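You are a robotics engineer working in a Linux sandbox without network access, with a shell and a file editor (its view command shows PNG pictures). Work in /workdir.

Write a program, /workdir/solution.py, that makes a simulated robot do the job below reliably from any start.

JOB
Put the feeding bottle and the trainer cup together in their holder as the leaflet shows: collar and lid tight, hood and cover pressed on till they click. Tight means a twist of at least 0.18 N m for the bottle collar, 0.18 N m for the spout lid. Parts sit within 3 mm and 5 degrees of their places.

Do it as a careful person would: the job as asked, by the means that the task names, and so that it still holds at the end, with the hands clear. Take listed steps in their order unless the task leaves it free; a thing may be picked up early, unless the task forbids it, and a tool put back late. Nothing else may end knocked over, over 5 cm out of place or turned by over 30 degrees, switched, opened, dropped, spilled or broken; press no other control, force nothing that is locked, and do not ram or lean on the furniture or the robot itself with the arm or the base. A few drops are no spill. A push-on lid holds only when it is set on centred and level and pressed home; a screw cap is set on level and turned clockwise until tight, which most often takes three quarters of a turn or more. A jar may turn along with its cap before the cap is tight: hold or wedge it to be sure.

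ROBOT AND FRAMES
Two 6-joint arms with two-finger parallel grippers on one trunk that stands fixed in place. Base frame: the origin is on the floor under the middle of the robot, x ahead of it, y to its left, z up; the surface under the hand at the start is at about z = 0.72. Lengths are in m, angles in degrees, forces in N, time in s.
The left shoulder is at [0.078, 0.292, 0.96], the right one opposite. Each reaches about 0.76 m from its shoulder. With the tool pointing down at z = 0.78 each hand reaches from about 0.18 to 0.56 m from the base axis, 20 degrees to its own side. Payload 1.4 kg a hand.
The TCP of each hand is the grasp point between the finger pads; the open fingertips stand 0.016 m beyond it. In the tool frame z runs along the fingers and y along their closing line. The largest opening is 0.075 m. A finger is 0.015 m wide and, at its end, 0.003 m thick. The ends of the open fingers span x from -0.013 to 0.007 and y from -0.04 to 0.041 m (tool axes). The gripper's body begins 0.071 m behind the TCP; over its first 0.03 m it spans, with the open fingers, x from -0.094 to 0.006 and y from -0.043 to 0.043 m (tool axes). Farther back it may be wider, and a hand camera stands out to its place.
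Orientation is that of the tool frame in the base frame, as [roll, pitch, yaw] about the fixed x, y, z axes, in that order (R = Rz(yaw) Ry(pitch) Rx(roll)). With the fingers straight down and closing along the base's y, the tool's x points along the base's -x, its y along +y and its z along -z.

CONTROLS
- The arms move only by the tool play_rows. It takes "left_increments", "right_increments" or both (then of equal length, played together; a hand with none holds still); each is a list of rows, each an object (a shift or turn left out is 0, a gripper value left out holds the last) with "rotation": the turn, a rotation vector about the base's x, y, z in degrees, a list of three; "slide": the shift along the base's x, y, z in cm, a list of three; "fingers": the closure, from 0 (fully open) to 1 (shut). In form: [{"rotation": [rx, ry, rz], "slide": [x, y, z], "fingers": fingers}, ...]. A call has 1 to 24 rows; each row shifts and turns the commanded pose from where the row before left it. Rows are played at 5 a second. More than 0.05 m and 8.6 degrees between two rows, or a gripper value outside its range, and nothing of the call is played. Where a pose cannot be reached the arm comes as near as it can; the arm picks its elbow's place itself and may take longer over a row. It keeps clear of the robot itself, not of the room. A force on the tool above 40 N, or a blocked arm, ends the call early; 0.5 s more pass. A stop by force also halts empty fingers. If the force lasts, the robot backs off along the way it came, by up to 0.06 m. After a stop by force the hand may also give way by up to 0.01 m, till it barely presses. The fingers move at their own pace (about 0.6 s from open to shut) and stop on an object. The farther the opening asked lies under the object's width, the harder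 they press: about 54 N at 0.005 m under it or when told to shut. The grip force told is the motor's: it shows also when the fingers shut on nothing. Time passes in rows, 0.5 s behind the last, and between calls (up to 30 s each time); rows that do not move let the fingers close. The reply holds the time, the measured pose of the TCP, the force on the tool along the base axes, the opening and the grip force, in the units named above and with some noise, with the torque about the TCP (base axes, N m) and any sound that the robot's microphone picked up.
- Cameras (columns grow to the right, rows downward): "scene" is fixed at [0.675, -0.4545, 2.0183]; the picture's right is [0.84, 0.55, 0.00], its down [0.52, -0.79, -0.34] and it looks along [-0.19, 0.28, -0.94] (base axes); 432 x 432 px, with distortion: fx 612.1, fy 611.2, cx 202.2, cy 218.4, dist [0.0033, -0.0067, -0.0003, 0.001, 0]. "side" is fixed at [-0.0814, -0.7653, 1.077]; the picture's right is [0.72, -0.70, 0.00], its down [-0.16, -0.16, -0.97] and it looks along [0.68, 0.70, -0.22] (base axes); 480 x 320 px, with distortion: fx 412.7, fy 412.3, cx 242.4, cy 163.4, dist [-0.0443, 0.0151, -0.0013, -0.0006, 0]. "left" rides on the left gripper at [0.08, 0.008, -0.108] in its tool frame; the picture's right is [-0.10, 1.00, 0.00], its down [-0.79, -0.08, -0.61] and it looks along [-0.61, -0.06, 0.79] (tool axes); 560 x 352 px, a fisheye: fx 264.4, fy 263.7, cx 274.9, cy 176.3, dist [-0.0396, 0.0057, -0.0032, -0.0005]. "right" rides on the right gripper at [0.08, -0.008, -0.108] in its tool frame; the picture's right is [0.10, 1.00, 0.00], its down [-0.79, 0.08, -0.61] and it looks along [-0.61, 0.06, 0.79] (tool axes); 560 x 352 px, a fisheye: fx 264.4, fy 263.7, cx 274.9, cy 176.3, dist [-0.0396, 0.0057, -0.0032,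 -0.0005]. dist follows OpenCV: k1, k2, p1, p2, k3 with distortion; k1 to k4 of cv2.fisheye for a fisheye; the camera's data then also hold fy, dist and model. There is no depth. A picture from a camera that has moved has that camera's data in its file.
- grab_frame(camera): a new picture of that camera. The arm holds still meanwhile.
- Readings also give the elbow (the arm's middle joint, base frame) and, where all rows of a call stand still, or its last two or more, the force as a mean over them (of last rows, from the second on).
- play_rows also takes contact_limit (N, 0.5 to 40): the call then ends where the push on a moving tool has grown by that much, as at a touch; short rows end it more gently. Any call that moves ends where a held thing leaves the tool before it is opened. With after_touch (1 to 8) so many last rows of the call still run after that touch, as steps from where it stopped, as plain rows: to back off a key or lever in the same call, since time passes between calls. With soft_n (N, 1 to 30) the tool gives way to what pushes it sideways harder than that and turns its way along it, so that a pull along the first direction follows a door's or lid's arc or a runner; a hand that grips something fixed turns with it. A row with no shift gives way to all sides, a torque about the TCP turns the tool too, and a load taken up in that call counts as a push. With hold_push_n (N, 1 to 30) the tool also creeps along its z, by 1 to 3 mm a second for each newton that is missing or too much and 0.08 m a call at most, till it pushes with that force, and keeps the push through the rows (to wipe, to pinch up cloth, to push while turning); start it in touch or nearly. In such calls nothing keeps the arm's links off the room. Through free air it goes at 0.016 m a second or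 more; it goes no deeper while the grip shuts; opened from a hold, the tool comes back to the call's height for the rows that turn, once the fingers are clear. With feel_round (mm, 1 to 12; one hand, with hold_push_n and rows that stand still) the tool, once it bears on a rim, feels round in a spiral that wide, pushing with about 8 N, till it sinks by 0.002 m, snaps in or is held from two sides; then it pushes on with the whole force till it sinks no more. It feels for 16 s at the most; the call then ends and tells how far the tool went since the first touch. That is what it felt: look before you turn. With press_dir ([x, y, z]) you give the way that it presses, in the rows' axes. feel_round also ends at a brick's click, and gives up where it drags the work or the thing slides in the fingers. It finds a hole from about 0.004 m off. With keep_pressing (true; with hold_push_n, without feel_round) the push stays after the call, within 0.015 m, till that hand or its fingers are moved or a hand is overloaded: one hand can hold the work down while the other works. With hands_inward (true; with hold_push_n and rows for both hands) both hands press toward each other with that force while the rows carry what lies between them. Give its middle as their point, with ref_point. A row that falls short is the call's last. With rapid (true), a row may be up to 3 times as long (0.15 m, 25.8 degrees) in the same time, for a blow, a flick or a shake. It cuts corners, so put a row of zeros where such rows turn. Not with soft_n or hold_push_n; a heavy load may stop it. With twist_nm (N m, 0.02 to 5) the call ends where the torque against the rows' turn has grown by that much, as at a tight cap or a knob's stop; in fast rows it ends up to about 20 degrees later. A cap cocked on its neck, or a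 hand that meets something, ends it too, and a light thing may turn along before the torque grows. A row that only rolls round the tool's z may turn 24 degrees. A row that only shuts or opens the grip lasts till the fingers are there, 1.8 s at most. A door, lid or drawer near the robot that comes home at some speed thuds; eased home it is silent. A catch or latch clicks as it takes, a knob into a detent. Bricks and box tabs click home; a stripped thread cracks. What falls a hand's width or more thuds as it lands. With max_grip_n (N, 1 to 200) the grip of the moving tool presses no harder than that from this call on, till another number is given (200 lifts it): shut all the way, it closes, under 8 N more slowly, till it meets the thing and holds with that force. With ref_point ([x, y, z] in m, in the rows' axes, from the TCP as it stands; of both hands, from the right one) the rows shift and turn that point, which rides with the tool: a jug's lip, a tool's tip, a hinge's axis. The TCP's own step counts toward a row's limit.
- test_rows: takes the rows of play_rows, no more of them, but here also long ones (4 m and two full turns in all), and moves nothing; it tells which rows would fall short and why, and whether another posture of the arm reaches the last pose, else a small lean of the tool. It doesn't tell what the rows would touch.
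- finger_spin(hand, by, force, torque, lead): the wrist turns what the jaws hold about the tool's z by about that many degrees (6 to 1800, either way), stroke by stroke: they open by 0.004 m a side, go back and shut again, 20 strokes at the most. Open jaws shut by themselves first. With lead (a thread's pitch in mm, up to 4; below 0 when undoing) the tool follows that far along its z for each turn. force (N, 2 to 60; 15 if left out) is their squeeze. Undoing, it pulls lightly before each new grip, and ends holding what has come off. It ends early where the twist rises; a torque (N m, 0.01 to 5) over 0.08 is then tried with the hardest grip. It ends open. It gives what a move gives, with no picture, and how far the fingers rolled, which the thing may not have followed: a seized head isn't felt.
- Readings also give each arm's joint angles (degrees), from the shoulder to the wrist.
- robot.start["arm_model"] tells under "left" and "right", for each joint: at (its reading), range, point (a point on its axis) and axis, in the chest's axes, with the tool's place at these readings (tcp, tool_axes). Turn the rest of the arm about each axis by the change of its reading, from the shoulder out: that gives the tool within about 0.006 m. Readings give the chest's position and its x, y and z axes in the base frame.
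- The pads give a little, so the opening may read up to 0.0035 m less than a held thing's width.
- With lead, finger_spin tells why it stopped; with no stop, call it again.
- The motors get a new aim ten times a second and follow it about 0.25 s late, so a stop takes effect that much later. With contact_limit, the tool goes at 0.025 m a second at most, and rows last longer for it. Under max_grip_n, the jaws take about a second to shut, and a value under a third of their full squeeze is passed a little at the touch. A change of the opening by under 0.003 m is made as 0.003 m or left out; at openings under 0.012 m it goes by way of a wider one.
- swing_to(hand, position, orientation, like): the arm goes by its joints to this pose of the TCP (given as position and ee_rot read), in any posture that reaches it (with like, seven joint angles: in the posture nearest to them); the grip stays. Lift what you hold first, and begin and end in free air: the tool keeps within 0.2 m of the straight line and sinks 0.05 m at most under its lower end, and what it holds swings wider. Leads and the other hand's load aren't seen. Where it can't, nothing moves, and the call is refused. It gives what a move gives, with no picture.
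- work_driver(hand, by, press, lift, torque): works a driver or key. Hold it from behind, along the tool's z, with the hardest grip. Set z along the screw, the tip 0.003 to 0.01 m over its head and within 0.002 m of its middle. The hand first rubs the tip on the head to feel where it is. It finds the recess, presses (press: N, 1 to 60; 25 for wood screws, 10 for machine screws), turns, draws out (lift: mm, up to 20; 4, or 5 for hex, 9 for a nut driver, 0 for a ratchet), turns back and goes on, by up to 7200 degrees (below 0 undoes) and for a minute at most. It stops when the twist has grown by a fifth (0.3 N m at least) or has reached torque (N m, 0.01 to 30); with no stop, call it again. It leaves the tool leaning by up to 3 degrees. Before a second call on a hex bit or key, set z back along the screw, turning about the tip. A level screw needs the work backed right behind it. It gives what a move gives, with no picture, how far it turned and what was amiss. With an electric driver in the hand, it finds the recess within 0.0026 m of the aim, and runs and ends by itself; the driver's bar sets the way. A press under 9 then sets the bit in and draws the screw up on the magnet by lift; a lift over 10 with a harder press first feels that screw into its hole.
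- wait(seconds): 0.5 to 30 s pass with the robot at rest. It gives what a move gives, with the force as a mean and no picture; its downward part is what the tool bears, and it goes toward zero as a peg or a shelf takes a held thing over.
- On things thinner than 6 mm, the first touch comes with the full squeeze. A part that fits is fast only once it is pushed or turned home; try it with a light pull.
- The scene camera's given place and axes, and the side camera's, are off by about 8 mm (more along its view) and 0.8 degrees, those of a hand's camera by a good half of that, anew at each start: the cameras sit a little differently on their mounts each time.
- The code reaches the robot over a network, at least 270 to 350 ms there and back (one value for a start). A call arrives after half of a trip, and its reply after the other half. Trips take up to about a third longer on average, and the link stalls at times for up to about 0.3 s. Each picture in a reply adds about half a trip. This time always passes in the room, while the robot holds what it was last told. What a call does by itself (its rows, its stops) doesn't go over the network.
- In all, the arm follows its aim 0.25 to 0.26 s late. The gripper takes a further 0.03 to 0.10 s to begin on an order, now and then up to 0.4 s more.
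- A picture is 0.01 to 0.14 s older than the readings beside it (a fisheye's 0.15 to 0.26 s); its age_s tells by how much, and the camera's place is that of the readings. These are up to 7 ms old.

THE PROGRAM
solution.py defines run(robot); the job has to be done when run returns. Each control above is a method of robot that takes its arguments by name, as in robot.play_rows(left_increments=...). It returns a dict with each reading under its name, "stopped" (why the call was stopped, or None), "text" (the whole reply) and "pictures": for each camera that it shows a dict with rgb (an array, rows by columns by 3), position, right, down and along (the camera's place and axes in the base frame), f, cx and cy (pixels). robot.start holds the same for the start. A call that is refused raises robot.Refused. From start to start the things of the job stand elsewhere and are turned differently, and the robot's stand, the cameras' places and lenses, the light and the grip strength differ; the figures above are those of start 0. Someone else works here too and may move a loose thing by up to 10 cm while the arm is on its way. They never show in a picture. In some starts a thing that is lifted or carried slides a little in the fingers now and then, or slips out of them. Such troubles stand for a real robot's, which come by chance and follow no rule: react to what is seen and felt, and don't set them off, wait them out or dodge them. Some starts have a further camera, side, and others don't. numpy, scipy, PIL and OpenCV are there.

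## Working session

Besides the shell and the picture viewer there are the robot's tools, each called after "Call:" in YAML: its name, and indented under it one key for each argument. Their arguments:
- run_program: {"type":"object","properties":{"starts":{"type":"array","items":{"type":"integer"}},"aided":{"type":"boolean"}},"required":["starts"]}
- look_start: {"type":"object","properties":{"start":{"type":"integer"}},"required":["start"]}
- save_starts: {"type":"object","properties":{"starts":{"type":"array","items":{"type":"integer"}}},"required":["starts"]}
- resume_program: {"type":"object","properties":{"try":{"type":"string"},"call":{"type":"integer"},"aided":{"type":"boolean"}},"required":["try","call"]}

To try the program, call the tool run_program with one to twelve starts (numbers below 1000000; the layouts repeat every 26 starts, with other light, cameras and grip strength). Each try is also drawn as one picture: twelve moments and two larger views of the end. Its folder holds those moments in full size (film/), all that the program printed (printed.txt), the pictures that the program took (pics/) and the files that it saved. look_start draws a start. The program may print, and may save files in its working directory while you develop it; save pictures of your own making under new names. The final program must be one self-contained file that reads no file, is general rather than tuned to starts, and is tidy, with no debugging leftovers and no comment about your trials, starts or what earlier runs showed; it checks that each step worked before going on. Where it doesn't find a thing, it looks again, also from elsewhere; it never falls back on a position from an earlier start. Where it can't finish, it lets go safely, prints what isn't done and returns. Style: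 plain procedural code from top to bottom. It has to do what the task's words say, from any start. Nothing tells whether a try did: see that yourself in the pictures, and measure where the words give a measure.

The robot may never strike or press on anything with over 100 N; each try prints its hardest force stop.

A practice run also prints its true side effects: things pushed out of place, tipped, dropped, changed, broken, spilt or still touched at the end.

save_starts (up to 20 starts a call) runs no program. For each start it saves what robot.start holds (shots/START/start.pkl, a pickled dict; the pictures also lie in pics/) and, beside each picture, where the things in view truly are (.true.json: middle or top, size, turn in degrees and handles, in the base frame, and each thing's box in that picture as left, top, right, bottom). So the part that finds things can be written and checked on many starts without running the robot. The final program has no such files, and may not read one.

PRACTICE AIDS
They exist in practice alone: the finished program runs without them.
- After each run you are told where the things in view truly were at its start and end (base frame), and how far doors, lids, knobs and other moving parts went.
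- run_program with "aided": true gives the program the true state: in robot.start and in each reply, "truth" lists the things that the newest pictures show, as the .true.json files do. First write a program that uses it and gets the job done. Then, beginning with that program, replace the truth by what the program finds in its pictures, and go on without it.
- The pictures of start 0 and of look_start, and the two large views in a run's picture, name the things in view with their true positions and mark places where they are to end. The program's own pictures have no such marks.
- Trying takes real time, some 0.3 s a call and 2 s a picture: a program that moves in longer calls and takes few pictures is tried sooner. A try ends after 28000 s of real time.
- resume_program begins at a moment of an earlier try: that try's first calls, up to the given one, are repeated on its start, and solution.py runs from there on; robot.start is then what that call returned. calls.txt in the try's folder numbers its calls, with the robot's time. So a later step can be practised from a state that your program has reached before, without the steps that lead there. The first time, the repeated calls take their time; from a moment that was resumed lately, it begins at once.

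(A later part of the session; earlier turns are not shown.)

View /workdir/tmp/a.png

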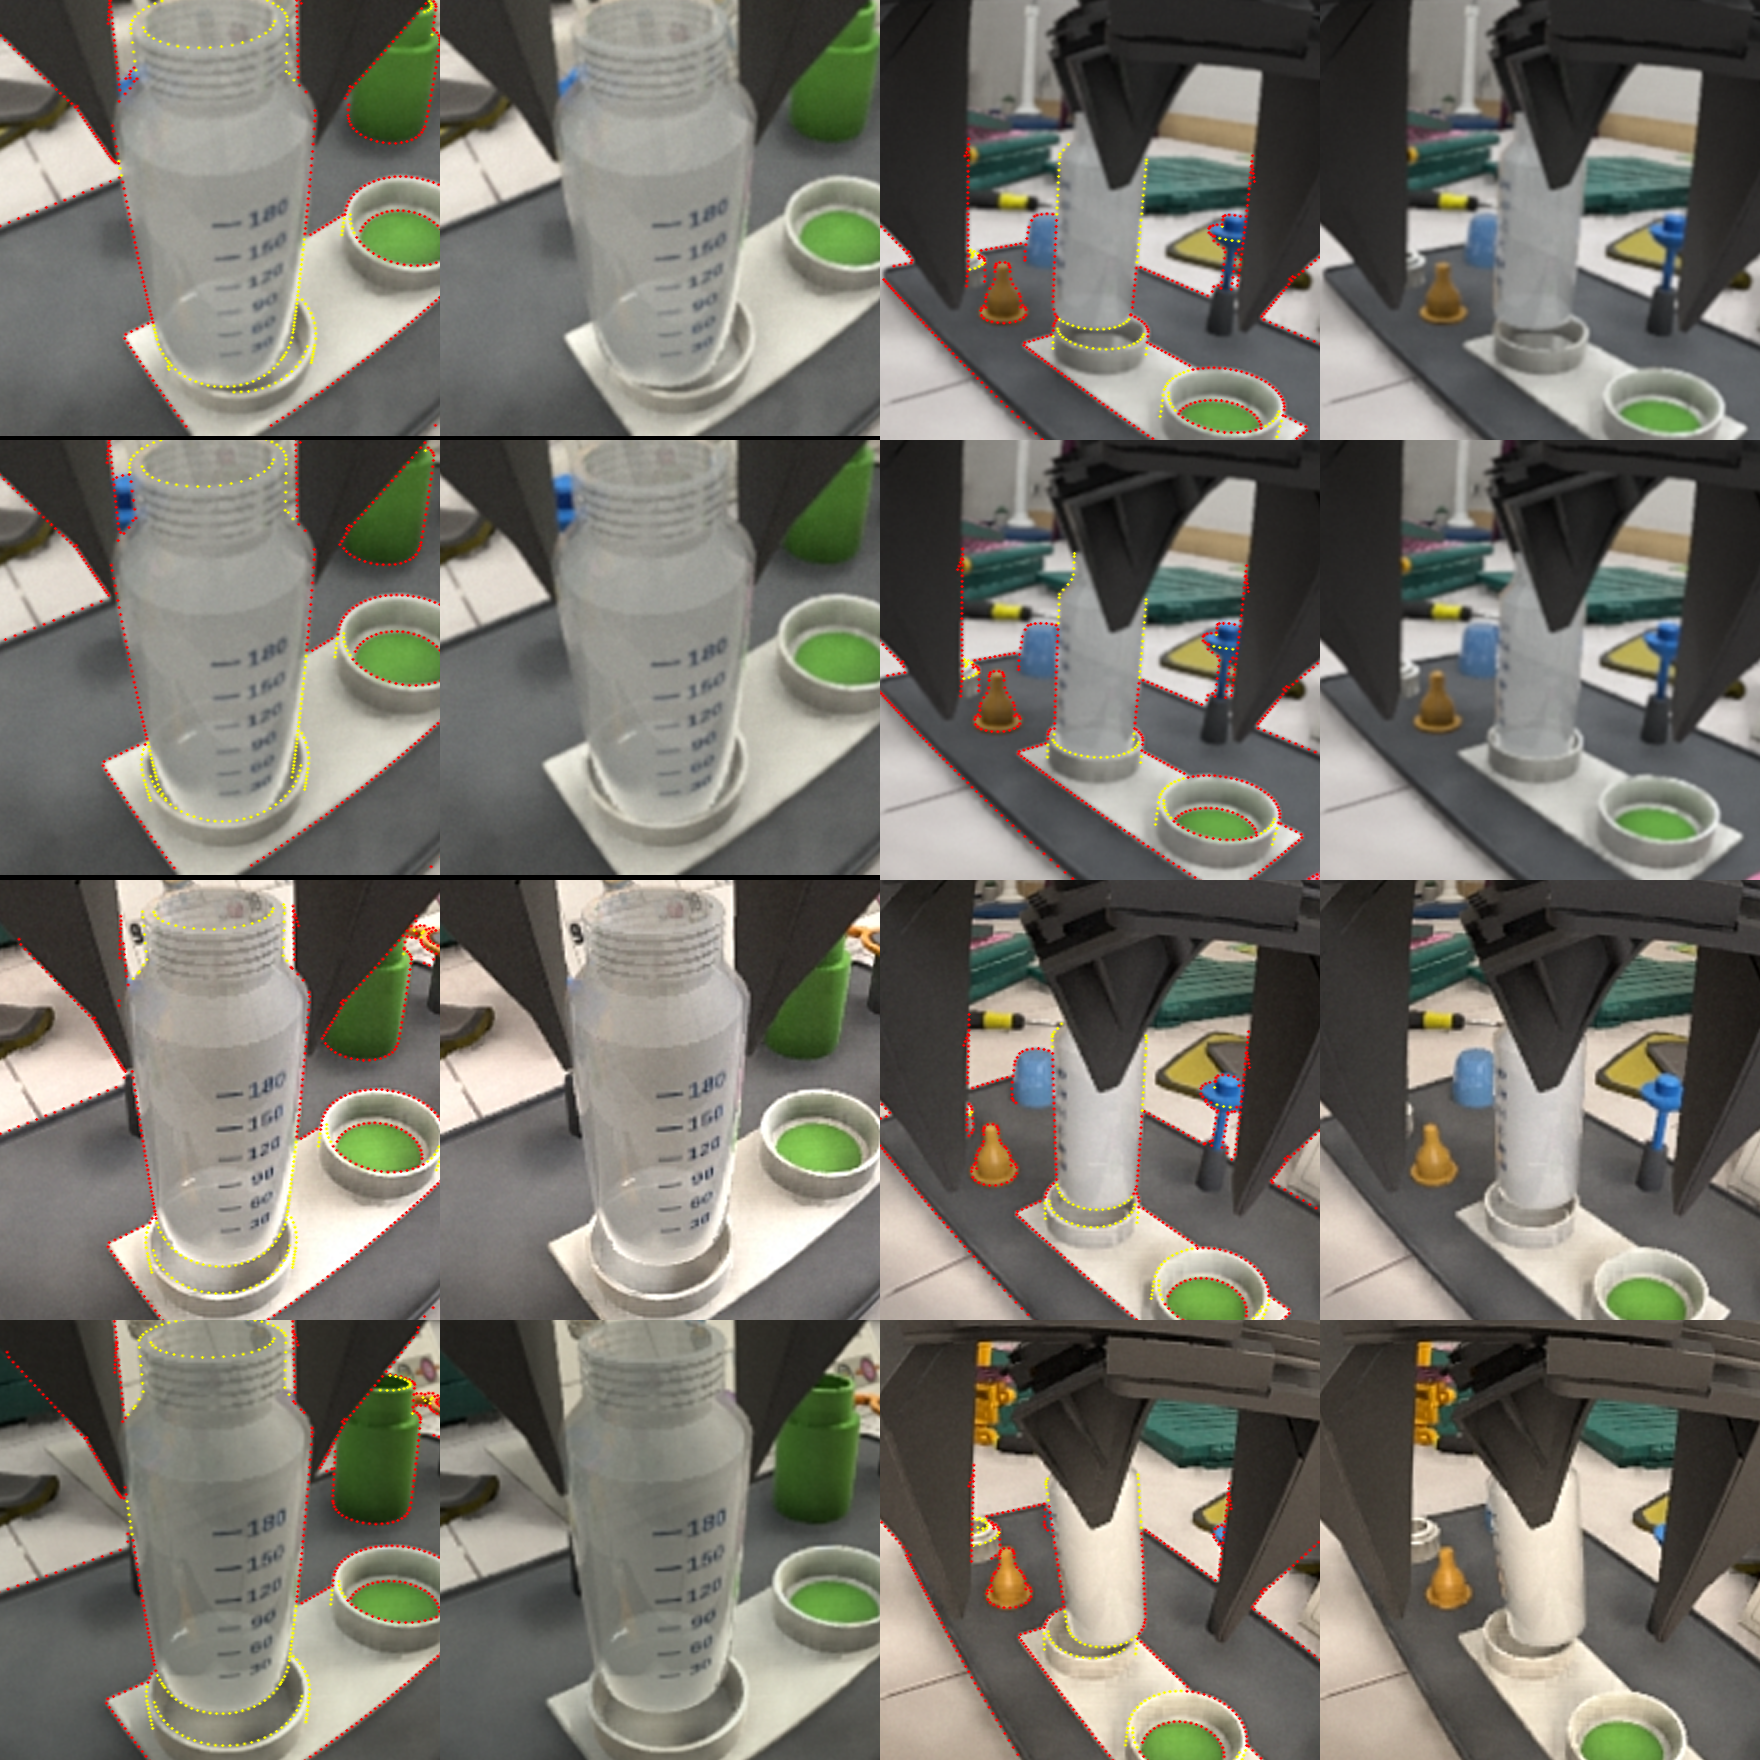

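```bash
cd /workdir; ls; wc -l src/*.py; cat t19.py
```

```text
base.py
build.py
bundle.py
cam0.py
dev.py
devlib.py
ed.py
ffit.py
kfit.py
kin.py
mont.py
off.py
pics
probe1.py
probe2.py
runs
s1.py
s2.py
s3.py
shapes0.py
shots
show.py
solution.py
src
start0
summ.py
sysid.py
sysid2.py
t1.py
t10.py
t11.py
t12.py
t13.py
t14.py
t15.py
t16.py
t17.py
t18.py
t19.py
t2.py
t3.py
t4.py
t5.py
t6.py
t7.py
t8.py
t9.py
t_col.py
t_dbg.py
t_find.py
t_log.py
tmp
trace.txt
x1.py
x10.py
x11.py
x12.py
x2.py
x3.py
x4.py
x5.py
x6.py
x7.py
x8.py
x9.py
  190 src/a_geom.py
   80 src/b_shapes.py
  113 src/c_edges.py
  496 src/d_belief.py
  232 src/e_motion.py
  487 src/f_job.py
 1598 total
from devlib import *
DEV['verbose'] = False
ims = []
for run, name, first in (('022_start3', 'ring', 467), ('022_start14', 'ring', 451), ('022_start16', 'ring', 500), ('022_start6', 'vent', 180), ('022_start17', 'bottle', 85)):
    L = load_run(run); shown = 0
    for e in L['looks']:
        if e['n'] < first: continue
        T = {t['name']: t for t in e['truth']}; t = T.get(TN[name])
        dev_restore(L['states'][e['n']]); pic = pic_at(L, e['n']); t0 = time.time()
        ok = search(pic, name, LEANS[name], perches_of(name)); dt = time.time() - t0
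        if ok or t:
            hp = T.get('twin holder'); ref = pose_of('holder')[:3, 3] + .011*UP - hp['centre'] if hp else 0
            print(run, e['n'], e['cam'][0], ok, '%.1fs' % dt, t and (t['centre'], t['tilt'], t['box']), ok and t and ((apply(pose_of(name), (0,0,CENTRE[name])) - ref - t['centre']) * 1000, round(lean_of(pose_of(name)))))
        if ok and shown < 3:
            shown += 1; ims.append(np.ascontiguousarray(crop(overlay(pic, 2), pic, name, 2, 80)[::-1, ::-1]))
mont(ims, 5)
```

```bash
cd /workdir; cat src/a_geom.py src/b_shapes.py
```

```text
import numpy as np
import cv2
from numpy.linalg import inv as inverse
from scipy.ndimage import gaussian_filter1d, maximum_filter
from scipy.spatial import ConvexHull
from scipy.spatial.transform import Rotation

UP = np.array([0.0, 0.0, 1.0])


# ---------------------------------------------------------------- poses (4 x 4 matrices)

def unit(v):
    return v / (np.linalg.norm(v, axis=-1, keepdims=True) + 1e-12)


def turn(vector):
    return Rotation.from_rotvec(vector).as_matrix()


def pose(position=(0, 0, 0), rotation=np.eye(3)):
    T = np.eye(4)
    T[:3, :3], T[:3, 3] = rotation, position
    return T


def apply(T, points):
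    return np.asarray(points) @ T[:3, :3].T + T[:3, 3]


def nudged(T, step):
    """T shifted by step[:3] and turned about its own origin by the rotation vector step[3:]."""
    return pose(T[:3, 3] + step[:3], turn(step[3:]) @ T[:3, :3])


def step_between(A, B):
    """The step that nudges A onto B."""
    return np.r_[B[:3, 3] - A[:3, 3], Rotation.from_matrix(B[:3, :3] @ A[:3, :3].T).as_rotvec()]


def raised(T, height):
    return pose(T[:3, 3] + height * UP, T[:3, :3])


def level_distance(A, B):
    return np.linalg.norm(A[:2, 3] - B[:2, 3])


def yaw_turn(degrees):
    return turn(np.radians(degrees) * UP)


def lean_of(T):
    return np.degrees(np.arccos(np.clip(T[2, 2], -1, 1)))


def yaw_of(T):
    return np.degrees(np.arctan2(T[1, 0], T[0, 0]))


def wrapped(degrees, period=360):
    return (degrees + period / 2) % period - period / 2


# ---------------------------------------------------------------- cameras

def camera_pose(pic):
    u, _, v = np.linalg.svd(np.c_[pic["right"], pic["down"], pic["along"]])
    return pose(pic["position"], u @ v)


def project(pic, X):
    """Pixels of points given in the camera's frame."""
    k, x, y, z = pic["dist"], X[..., 0], X[..., 1], X[..., 2]
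    if pic["model"] == "fisheye":
        r = np.hypot(x, y) + 1e-12
        angle = np.minimum(np.arctan2(r, z), 1.6)
        a2 = angle * angle
        scale = angle * (1 + a2 * (k[0] + a2 * (k[1] + a2 * (k[2] + a2 * k[3])))) / r
        x, y = x * scale, y * scale
    else:
        x, y = x / np.maximum(z, 1e-3), y / np.maximum(z, 1e-3)
        r2 = np.minimum(x * x + y * y, 1.0)
        scale = 1 + r2 * (k[0] + r2 * (k[1] + r2 * k[4]))
        x, y = (x * scale + 2 * k[2] * x * y + k[3] * (r2 + 2 * x * x),
                y * scale + 2 * k[3] * x * y + k[2] * (r2 + 2 * y * y))
    return np.stack([pic["cx"] + pic["f"] * x, pic["cy"] + pic["fy"] * y], -1)


def in_picture(pic, uv, margin=3):
    height, width = pic["rgb"].shape[:2]
    inside = (uv[..., 0] > margin) & (uv[..., 0] < width - 1 - margin) & (uv[..., 1] > margin) & (uv[..., 1] < height - 1 - margin)
    if pic["model"] == "fisheye":
        inside &= np.hypot(uv[..., 0] - pic["cx"], uv[..., 1] - pic["cy"]) < 0.475 * width - margin
    return inside


def pixels_at(image, uv):
    """Bilinear samples of a float32 image at pixel positions of any shape."""
    flat = uv.reshape(-1, 2).astype(np.float32)
    padded = np.vstack([flat, np.zeros((-len(flat) % 512 or 512, 2), np.float32)]).reshape(-1, 512, 2)
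    values = cv2.remap(image, padded, None, cv2.INTER_LINEAR, borderMode=cv2.BORDER_REPLICATE)
    return values.reshape((-1,) + image.shape[2:])[:len(flat)].reshape(uv.shape[:-1] + image.shape[2:])


# ---------------------------------------------------------------- solids, their outlines and their shadows

def turned(profile, colour, at=(0, 0, 0), axis=(0, 0, 1), creases=(), outlined=True):
    """A solid of revolution. The profile (radius, height in mm) runs up the outside and down the inside."""
    axis = unit(np.array(axis, float))
    across = unit(np.cross([0.6, 0.8, 0], axis))
    frame = pose(np.array(at) / 1000, np.c_[across, np.cross(axis, across), axis])
    return dict(profile=np.array(profile) / 1000, frame=frame, colour=colour, creases=creases, outlined=outlined)


def rod(a, b, radius, colour):
    along = np.subtract(b, a)
    return turned([(radius, 0), (radius, np.linalg.norm(along))], colour, a, along)


def block(corners, colour, outlined=True):
    """A convex solid, given by its corners in mm."""
    corners = np.array(corners, float) / 1000
    hull = ConvexHull(corners)
    edges = [(*np.delete(face, k), i, j) for i, face in enumerate(hull.simplices) for k, j in enumerate(hull.neighbors[i])
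             if i < j and hull.equations[i, :3] @ hull.equations[j, :3] < 0.9999]
    return dict(corners=corners, planes=hull.equations, edges=edges, frame=np.eye(4), colour=colour, outlined=outlined)


def box(xs, ys, zs, colour, outlined=True):
    return block([(x, y, z) for x in xs for y in ys for z in zs], colour, outlined)


def outline(solid, eye, spacing):
    """Points where a solid may show an edge to the eye, as rows: point, tangent, outward direction, is a crease."""
    rows = [np.zeros((0, 10))]

    def add(points, tangent, outward, crease):
        n = len(points)
        rows.append(np.c_[points, np.broadcast_to(tangent, (n, 3)), np.broadcast_to(outward, (n, 3)), np.broadcast_to(crease, n)])

    def add_line(a, b, outward):
        n = int(np.linalg.norm(b - a) / spacing + 0.5)
        s = (np.arange(n) + 0.5) / max(n, 1)
        add(a + s[:, None] * (b - a), unit(b - a), outward, 0)

    if "corners" in solid:
        facing = solid["planes"] @ np.r_[eye, 1] > 0
        for a, b, i, j in solid["edges"]:
            if facing[i] != facing[j]:
                add_line(solid["corners"][a], solid["corners"][b], unit(solid["planes"][i, :3] + solid["planes"][j, :3]))
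        return np.vstack(rows)
    r, z = solid["profile"].T
    nr, nz = unit(np.c_[np.diff(z), -np.diff(r)]).T
    distance, bearing = np.hypot(*eye[:2]) + 1e-9, np.arctan2(eye[1], eye[0])
    for i in range(len(nr)):
        grazing = (r[i] - nz[i] * (eye[2] - z[i]) / nr[i]) / distance if nr[i] > 0.1 else 2
        for a in bearing + np.array([-1, 1]) * np.arccos(grazing) if abs(grazing) < 1 else ():
            c, s = np.cos(a), np.sin(a)
            add_line(np.array([r[i] * c, r[i] * s, z[i]]), np.array([r[i + 1] * c, r[i + 1] * s, z[i + 1]]), [nr[i] * c, nr[i] * s, nz[i]])
    for i in range(1, len(nr)):
        n = int(2 * np.pi * r[i] / spacing) + 1
        a = bearing + 2 * np.pi * np.arange(n) / n
        c, s = np.cos(a), np.sin(a)
        below, above = (nr[j] * (distance * np.cos(a - bearing) - r[i]) + nz[j] * (eye[2] - z[i]) > 0 for j in (i - 1, i))
        convex = nr[i - 1] * nz[i] - nz[i - 1] * nr[i] > 0
        keep = (below != above) & convex | below & above & (i in solid["creases"])
        c, s, mr, mz = c[keep], s[keep], nr[i - 1] + nr[i], nz[i - 1] + nz[i]
        add(np.c_[r[i] * c, r[i] * s, z[i] + 0 * c], np.c_[-s, c, 0 * c], unit(np.c_[mr * c, mr * s, mz + 0 * c]), (below & above)[keep])
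    return np.vstack(rows)


def ray_hits(solid, eye, rays):
    """How far each ray from the eye goes before it meets the solid (inf where it misses)."""
    with np.errstate(all="ignore"):
        if "corners" in solid:
            slope = rays @ solid["planes"][:, :3].T
            t = -(solid["planes"] @ np.r_[eye, 1]) / slope
            near, far = np.where(slope < 0, t, 0).max(1), np.where(slope > 0, t, np.inf).min(1)
            return np.where(near < far, near, np.inf)
        r, z = solid["profile"].T
        rise = np.where(abs(np.diff(z)) < 1e-5, 1e-5, np.diff(z))
        k = np.diff(r) / rise
        at_eye, growth = r[:-1] + k * (eye[2] - z[:-1]), rays[:, 2:] * k
        a = (rays[:, :2] ** 2).sum(1, keepdims=True) - growth ** 2
        b = rays[:, :2] @ eye[:2, None] - at_eye * growth
        root = np.sqrt(b * b - a * (eye[:2] @ eye[:2] - at_eye ** 2))
        t = np.stack([(-b - root) / a, (-b + root) / a])
        part = (eye[2] + t * rays[:, 2:] - z[:-1]) / rise
        return np.where((t > 0) & (part >= 0) & (part <= 1), t, np.inf).min((0, 2))


# ---------------------------------------------------------------- the things of the job (mm, origin in the middle of the foot)

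WHITE, GREY, DARK, BACKDROP = (1.0, 1.0, 1.0), (0.7, 0.7, 0.7), (0.33, 0.33, 0.33), (0.88, 0.88, 0.88)
GREEN, PINK, PURPLE = (0.3, 0.62, 0.17), (0.95, 0.47, 0.66), (0.66, 0.45, 0.85)
SKY, BLUE, AMBER, ORANGE = (0.36, 0.56, 0.8), (0.12, 0.38, 0.76), (0.8, 0.52, 0.17), (1.0, 0.52, 0.14)
HANDLE = [(35.4, -0.3), (49, -3.1), (55, -14.1), (53.9, -27.9), (46, -41)]

SHAPES = {
    "tray": [box((-106.5, 106.5), (-276, 276), (-5, -0.05), DARK, False),
             turned([(9, 0), (9, 34.7), (0, 34.7)], DARK, (72, 30, 0)),
             turned([(15.7, 0), (15.7, 50), (23.1, 51), (23.1, 59.4), (0, 59.4)], DARK, (40, -228, 0)),
             *[rod((s * 106.5, -268, 2.1), (s * 106.5, 268, 2.1), 4.4, DARK) for s in (-1, 1)],
             *[rod((-98, s * 276.1, 2.1), (98, s * 276.1, 2.1), 4.4, DARK) for s in (-1, 1)]],
    "holder": [box((-36.7, 36.7), (-90, 90), (3.6, 4.3), WHITE),
               turned([(31.1, 4), (31.1, 22.2), (28.4, 22.2), (28.4, 4)], WHITE, (0, 52, 0)),
               turned([(33.2, 4), (33.2, 22.2), (30.5, 22.2), (30.5, 4)], WHITE, (0, -52, 0)),
               turned([(0, 5), (24, 5), (24, 5.1), (0, 5.1)], GREEN, (0, -52, 0))],
    "bottle": [turned([(0, 0.8), (25, 0.8), (25.9, 4.8), (25.9, 103), (22.2, 107.2), (18.2, 113.5), (18.2, 128), (15.3, 128), (15.3, 113)], GREY)],
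    "vent": [turned([(0, 0), (4, 0), (4, 66.5), (13.5, 72.5), (14.6, 78.5), (17.8, 78.5), (17.8, 80.6), (8.3, 80.6), (8.3, 90.5), (0, 90.5)], BLUE)],
    "teat": [turned([(0, 0.5), (17.8, 0.5), (17.8, 2.8), (13.5, 2.8), (13.5, 13.5), (11.8, 18.2), (6.6, 25.9), (5.7, 31.9), (5.6, 38.3),
                     (4.7, 41), (0, 41)], AMBER)],
    "collar": [turned([(0, 0.3), (24.5, 0.3), (24.5, 18.4), (19.6, 18.4), (19.6, 22.7), (18, 24), (14.1, 24), (14.1, 16), (19, 16), (19, 0.3)],
                      GREY, creases=(2, 6))],
    "hood": [turned([(0, 0.5), (23.8, 0.5), (23.6, 13.1), (21.6, 26.2), (19.9, 37.6), (15.9, 45), (0, 45)], SKY)],
    "cup": [turned([(0, 1.5), (27, 1.5), (27.9, 4.8), (27.9, 67.7), (25.3, 68.9), (22.2, 68.9), (22.2, 90), (19.5, 90), (19.5, 3), (0, 3)],
                   GREEN, creases=(7,))],
    "ring": [turned([(23.4, 2), (23.4, 0.3), (28.3, 0.3), (28.3, 4.6), (23.4, 4.6), (23.4, 2)], ORANGE),
             *[box((s * 27, s * 37), (-5.6, 5.6), (0.3, 4.6), ORANGE) for s in (-1, 1)],
             *[rod((s * a[0], 0, a[1]), (s * b[0], 0, b[1]), 4.8, ORANGE) for s in (-1, 1) for a, b in zip(HANDLE, HANDLE[1:])]],
    "lid": [turned([(0, 1), (28, 1), (28, 22.2), (23.2, 22.2), (23.2, 26.5), (14.4, 30.1), (0, 30.1)], PINK, creases=(2, 4)),
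            turned([(12, 30), (7.5, 49), (0, 49)], WHITE, outlined=False)],
    "cover": [turned([(0, 0.6), (27.3, 0.6), (27.3, 12.7), (24.7, 21.6), (21.5, 29.7), (18.9, 34.2), (0, 34.2)], PURPLE)],
}
PARTS = ["bottle", "vent", "teat", "collar", "hood", "cup", "ring", "lid", "cover"]
HANDS = ["left", "right"]
TABLE, TRAY_TOP = 0.72, 0.725
HOLDER_ON_TRAY = (-0.03, 0, 0)
RING_POST, RING_POST_LIFT = (0.04, -0.228, 0), 0.011     # on its post the ring is this much higher than on its handles
LEANS = dict(bottle=(0, 90, 180), vent=(0, 80), teat=(0, 108), collar=(0, 90, 180), hood=(0, 98, 180), cup=(0, 90, 180), ring=(0, 63, 180),
             lid=(0, 90, 127), cover=(0, 100, 180))      # the angles at which each part can come to rest
LEAFLET = np.array([(0.13 + 0.39 * z, y, z) for z in np.arange(0, 0.28, 0.02) for y in np.arange(-0.46, 0.46, 0.02)])

# Sections through a finger, in the tool's frame: z, x of its far and near edge, y of its inner and outer face.
FINGER = [(16, 0.5, 5, 0, 2.5), (10.4, -7.6, 6.3, 0, 3.1), (-14, -29.3, 7.2, 0.7, 6.9), (-44, -56, 7.7, 2.5, 18.5), (-71, -80, 8, 0, 24)]
PADS = np.array([0.0, 0.0, 0.008])
PALM = [box((-94, 8), (-50, 50), (-105, -68), DARK, False), box((-10, 8), (-45, 45), (-70, -50), DARK, False)]
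WRIST = [box((-85, -5), (-40, 40), (-260, -100), DARK, False), box((-10, 100), (-24, 24), (-130, -90), DARK, False)]


def gripper_solids(opening):
    solids = []
    for side in (-1, 1):
        sections = [[(x, side * (500 * opening + y), z) for x in (far, near) for y in (inner, outer)] for z, far, near, inner, outer in FINGER]
        solids += [block(sections[0] + sections[1] + sections[2], DARK), block(sections[2] + sections[3], DARK),
                   block(sections[3] + sections[4], DARK, False)]
    return solids + PALM


def surface_points(solids):
    points = []
    for solid in solids:
        if "corners" in solid:
            for a, b in (solid["corners"][list(edge[:2])] for edge in solid["edges"]):
                points.append(np.linspace(a, b, int(np.linalg.norm(b - a) / 0.012) + 2))
            continue
        for a, b in zip(solid["profile"], solid["profile"][1:]):
            for r, z in np.linspace(a, b, int(np.linalg.norm(b - a) / 0.008) + 2):
                angles = np.linspace(0, 2 * np.pi, int(r * 900) + 1, endpoint=False)
                points.append(apply(solid["frame"], np.c_[r * np.cos(angles), r * np.sin(angles), z + 0 * angles]))
    return np.vstack(points)


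SURFACE = {name: surface_points(solids) for name, solids in SHAPES.items()}
TRAY_RELIEF = surface_points(SHAPES["tray"][1:])


def height_of(name):
    return SURFACE[name][:, 2].max()
```

```bash
cd /workdir; cat src/c_edges.py
```

```text
# ---------------------------------------------------------------- edges in pictures

def prepare(pic):
    """Adds copies of the picture with its colour cast and exposure taken out: one for colours, one for edges."""
    rgb = pic["rgb"].astype(np.float32)
    sample = rgb[::4, ::4].reshape(-1, 3)
    sample = sample[sample.mean(1) > 25]
    cast_colour = np.median(sample / sample.mean(1, keepdims=True), axis=0)
    pic["colours"] = (rgb / cast_colour * 0.88 / np.percentile(sample.mean(1), 85)).astype(np.float32)
    pic["image"] = pic["colours"] ** 1.7
    return pic


def placed_solids(things):
    """(thing's name, solid, solid's pose) for all solids of things given as {name: (solids, pose)}."""
    return [(name, solid, T @ solid["frame"]) for name, (solids, T) in things.items() for solid in solids]


def cast(solids, eye, rays):
    """Distance along each ray to each solid."""
    return np.stack([ray_hits(solid, apply(inverse(T), eye), rays @ inverse(T)[:3, :3].T) for _, solid, T in solids], 1)


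def expected_edges(pic, camera, things, wanted):
    """The edges of the wanted things that the camera should see, with the colours on both sides."""
    solids, eye = placed_solids(things), camera[:3, 3]
    parts = [np.zeros((0, 11))]
    for index, (name, solid, T) in enumerate(solids):
        if name in wanted and solid["outlined"]:
            spacing = 0.006 if name == "tray" else 3.0 * np.linalg.norm(T[:3, 3] - eye) / pic["f"]
            rows = outline(solid, apply(inverse(T), eye), spacing)
            parts.append(np.c_[apply(T, rows[:, :3]), rows[:, 3:6] @ T[:3, :3].T, rows[:, 6:9] @ T[:3, :3].T, rows[:, 9:], np.full(len(rows), index)])
    rows = np.vstack(parts)
    rows = rows[in_picture(pic, project(pic, apply(inverse(camera), rows[:, :3])))]
    points, crease, own = rows[:, :3], rows[:, 9] > 0, rows[:, 10].astype(int)
    sight, distance = unit(points - eye), np.linalg.norm(points - eye, axis=1)
    across = unit(np.cross(sight, rows[:, 3:6]))
    across *= np.where((across * rows[:, 6:9]).sum(1) < 0, -1, 1)[:, None]
    colours = np.array([solid["colour"] for _, solid, _ in solids] + [BACKDROP])
    seen, sides = np.ones(len(rows), bool), []
    for offset in (-1.5, 0.0, 2.5):
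        hits = cast(solids, eye, unit(sight + offset / pic["f"] * across))
        if offset:
            sides.append(np.where(np.isfinite(hits.min(1)), hits.argmin(1), -1))
            hits[np.arange(len(rows)), own] = np.inf
        seen &= hits.min(1) > distance - (0.006 if offset else 0.002)
    seen &= (colours[own] != DARK).any(1) | (colours[sides[1]] != DARK).any(1)
    contrast = colours[own] - colours[sides[1]]
    pale = (np.ptp(colours, axis=1) < 0.1) & (colours[:, 0] > 0.5)
    contrast[crease | pale[own] & pale[sides[1]]] = 0
    return dict(points=points[seen], across=across[seen], contrast=contrast[seen], colour=colours[own][seen],
                name=np.array([name for name, _, _ in solids])[own][seen], tangent=rows[seen, 3:6])


def edge_geometry(pic, camera, edges):
    """Pixel and picture normal of each edge point, and how its pixel moves along that normal with the point."""
    X = apply(inverse(camera), edges["points"])
    uv = project(pic, X)
    slope = np.stack([(project(pic, X + 1e-5 * axis) - uv) / 1e-5 for axis in camera[:3, :3]], 2)
    along = unit(np.einsum("nij,nj->ni", slope, edges["tangent"]))
    normal = np.c_[-along[:, 1], along[:, 0]]
    normal *= np.where(np.einsum("ni,nij,nj->n", normal, slope, edges["across"]) < 0, -1, 1)[:, None]
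    return uv, normal, np.einsum("ni,nij->nj", normal, slope)


def likeness(colours, colour):
    """How much each pixel looks like a thing of this colour, from 0 to 1."""
    light = colours.mean(-1)
    chroma = (colours - light[..., None]) / (light[..., None] + 0.08)
    saturation = np.linalg.norm(chroma, axis=-1)
    own = (np.array(colour) - np.mean(colour)) / (np.mean(colour) + 0.08)
    if np.ptp(colour) < 0.1:
        return np.clip((0.25 - saturation) / 0.1, 0, 1) * np.clip((light - 0.35) / 0.15, 0, 1)
    hue = np.clip((chroma @ unit(own) / (saturation + 1e-6) - 0.88) / 0.08, 0, 1)
    return (hue * np.clip(saturation / np.linalg.norm(own) * 3 - 0.75, 0, 1)).astype(np.float32)


def colour_ends(pic, line, colours):
    """How clearly each thing's own colour ends at each point of its line, be it in light or in shadow."""
    ends = np.zeros(line.shape[:2])
    for colour in np.unique(colours[np.ptp(colours, axis=1) > 0.1], axis=0):
        rows = (colours == colour).all(1)
        own = likeness(pixels_at(pic["colours"], line[rows]), colour)
        ends[rows, 5:-5] = np.clip(own[:, :-10] - own[:, 10:], 0, 1)
    return ends


def find_edges(pic, uv, normal, edges, reach):
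    """For each expected edge: the offset (pixels along its normal) of the best match in the picture, its strength,
    and whether the thing's colour ends where it is expected to."""
    most = np.ceil(np.max(reach)) + 3.5
    s = np.arange(-most, most + 0.1, 0.5)
    line = uv[:, None] + s[:, None] * normal[:, None]
    side = np.c_[-normal[:, 1], normal[:, 0]][:, None]
    profile = sum(pixels_at(pic["image"], line + k * side) for k in (-1, 0, 1)) / 3
    fall = -2 * gaussian_filter1d(profile, 1.4, axis=1, order=1, mode="nearest")
    contrast, ends = edges["contrast"], colour_ends(pic, line, edges["colour"])
    known = np.linalg.norm(contrast, axis=1) > 0.12
    wanted = contrast - 0.6 * contrast.mean(1, keepdims=True)
    score = np.where(known[:, None], np.einsum("nsc,nc->ns", fall, unit(wanted)), abs(fall.sum(2)) / np.sqrt(3))
    score = np.maximum(score, np.linalg.norm(fall, axis=2) * np.clip(2 * ends - 0.4, 0, 1))
    score *= np.where(known & (ends.max(1) > 0.6), 0.3 + 0.7 * np.clip(2 * ends, 0, 1).T, 1).T
    peak = np.zeros_like(score, bool)
    peak[:, 1:-1] = (score[:, 1:-1] > score[:, :-2]) & (score[:, 1:-1] >= score[:, 2:])
    reach = np.broadcast_to(reach, len(uv))[:, None]
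    rank = np.where(peak & (abs(s) <= reach + 0.5) & in_picture(pic, line, 1), score * np.exp(-0.7 * (s / reach) ** 2), 0)
    best = np.clip(rank.argmax(1), 1, len(s) - 2)
    a, b, c = (score[np.arange(len(uv)), best + k] for k in (-1, 0, 1))
    strength = b / np.sqrt(profile[np.arange(len(uv)), best].mean(1) + 0.05)
    offset = s[best] + 0.25 * np.clip((c - a) / (2 * b - a - c + 1e-9), -1, 1)
    return offset, np.where(rank.max(1, initial=0) > 0, strength, 0), ends[:, len(s) // 2] > 0.5
```

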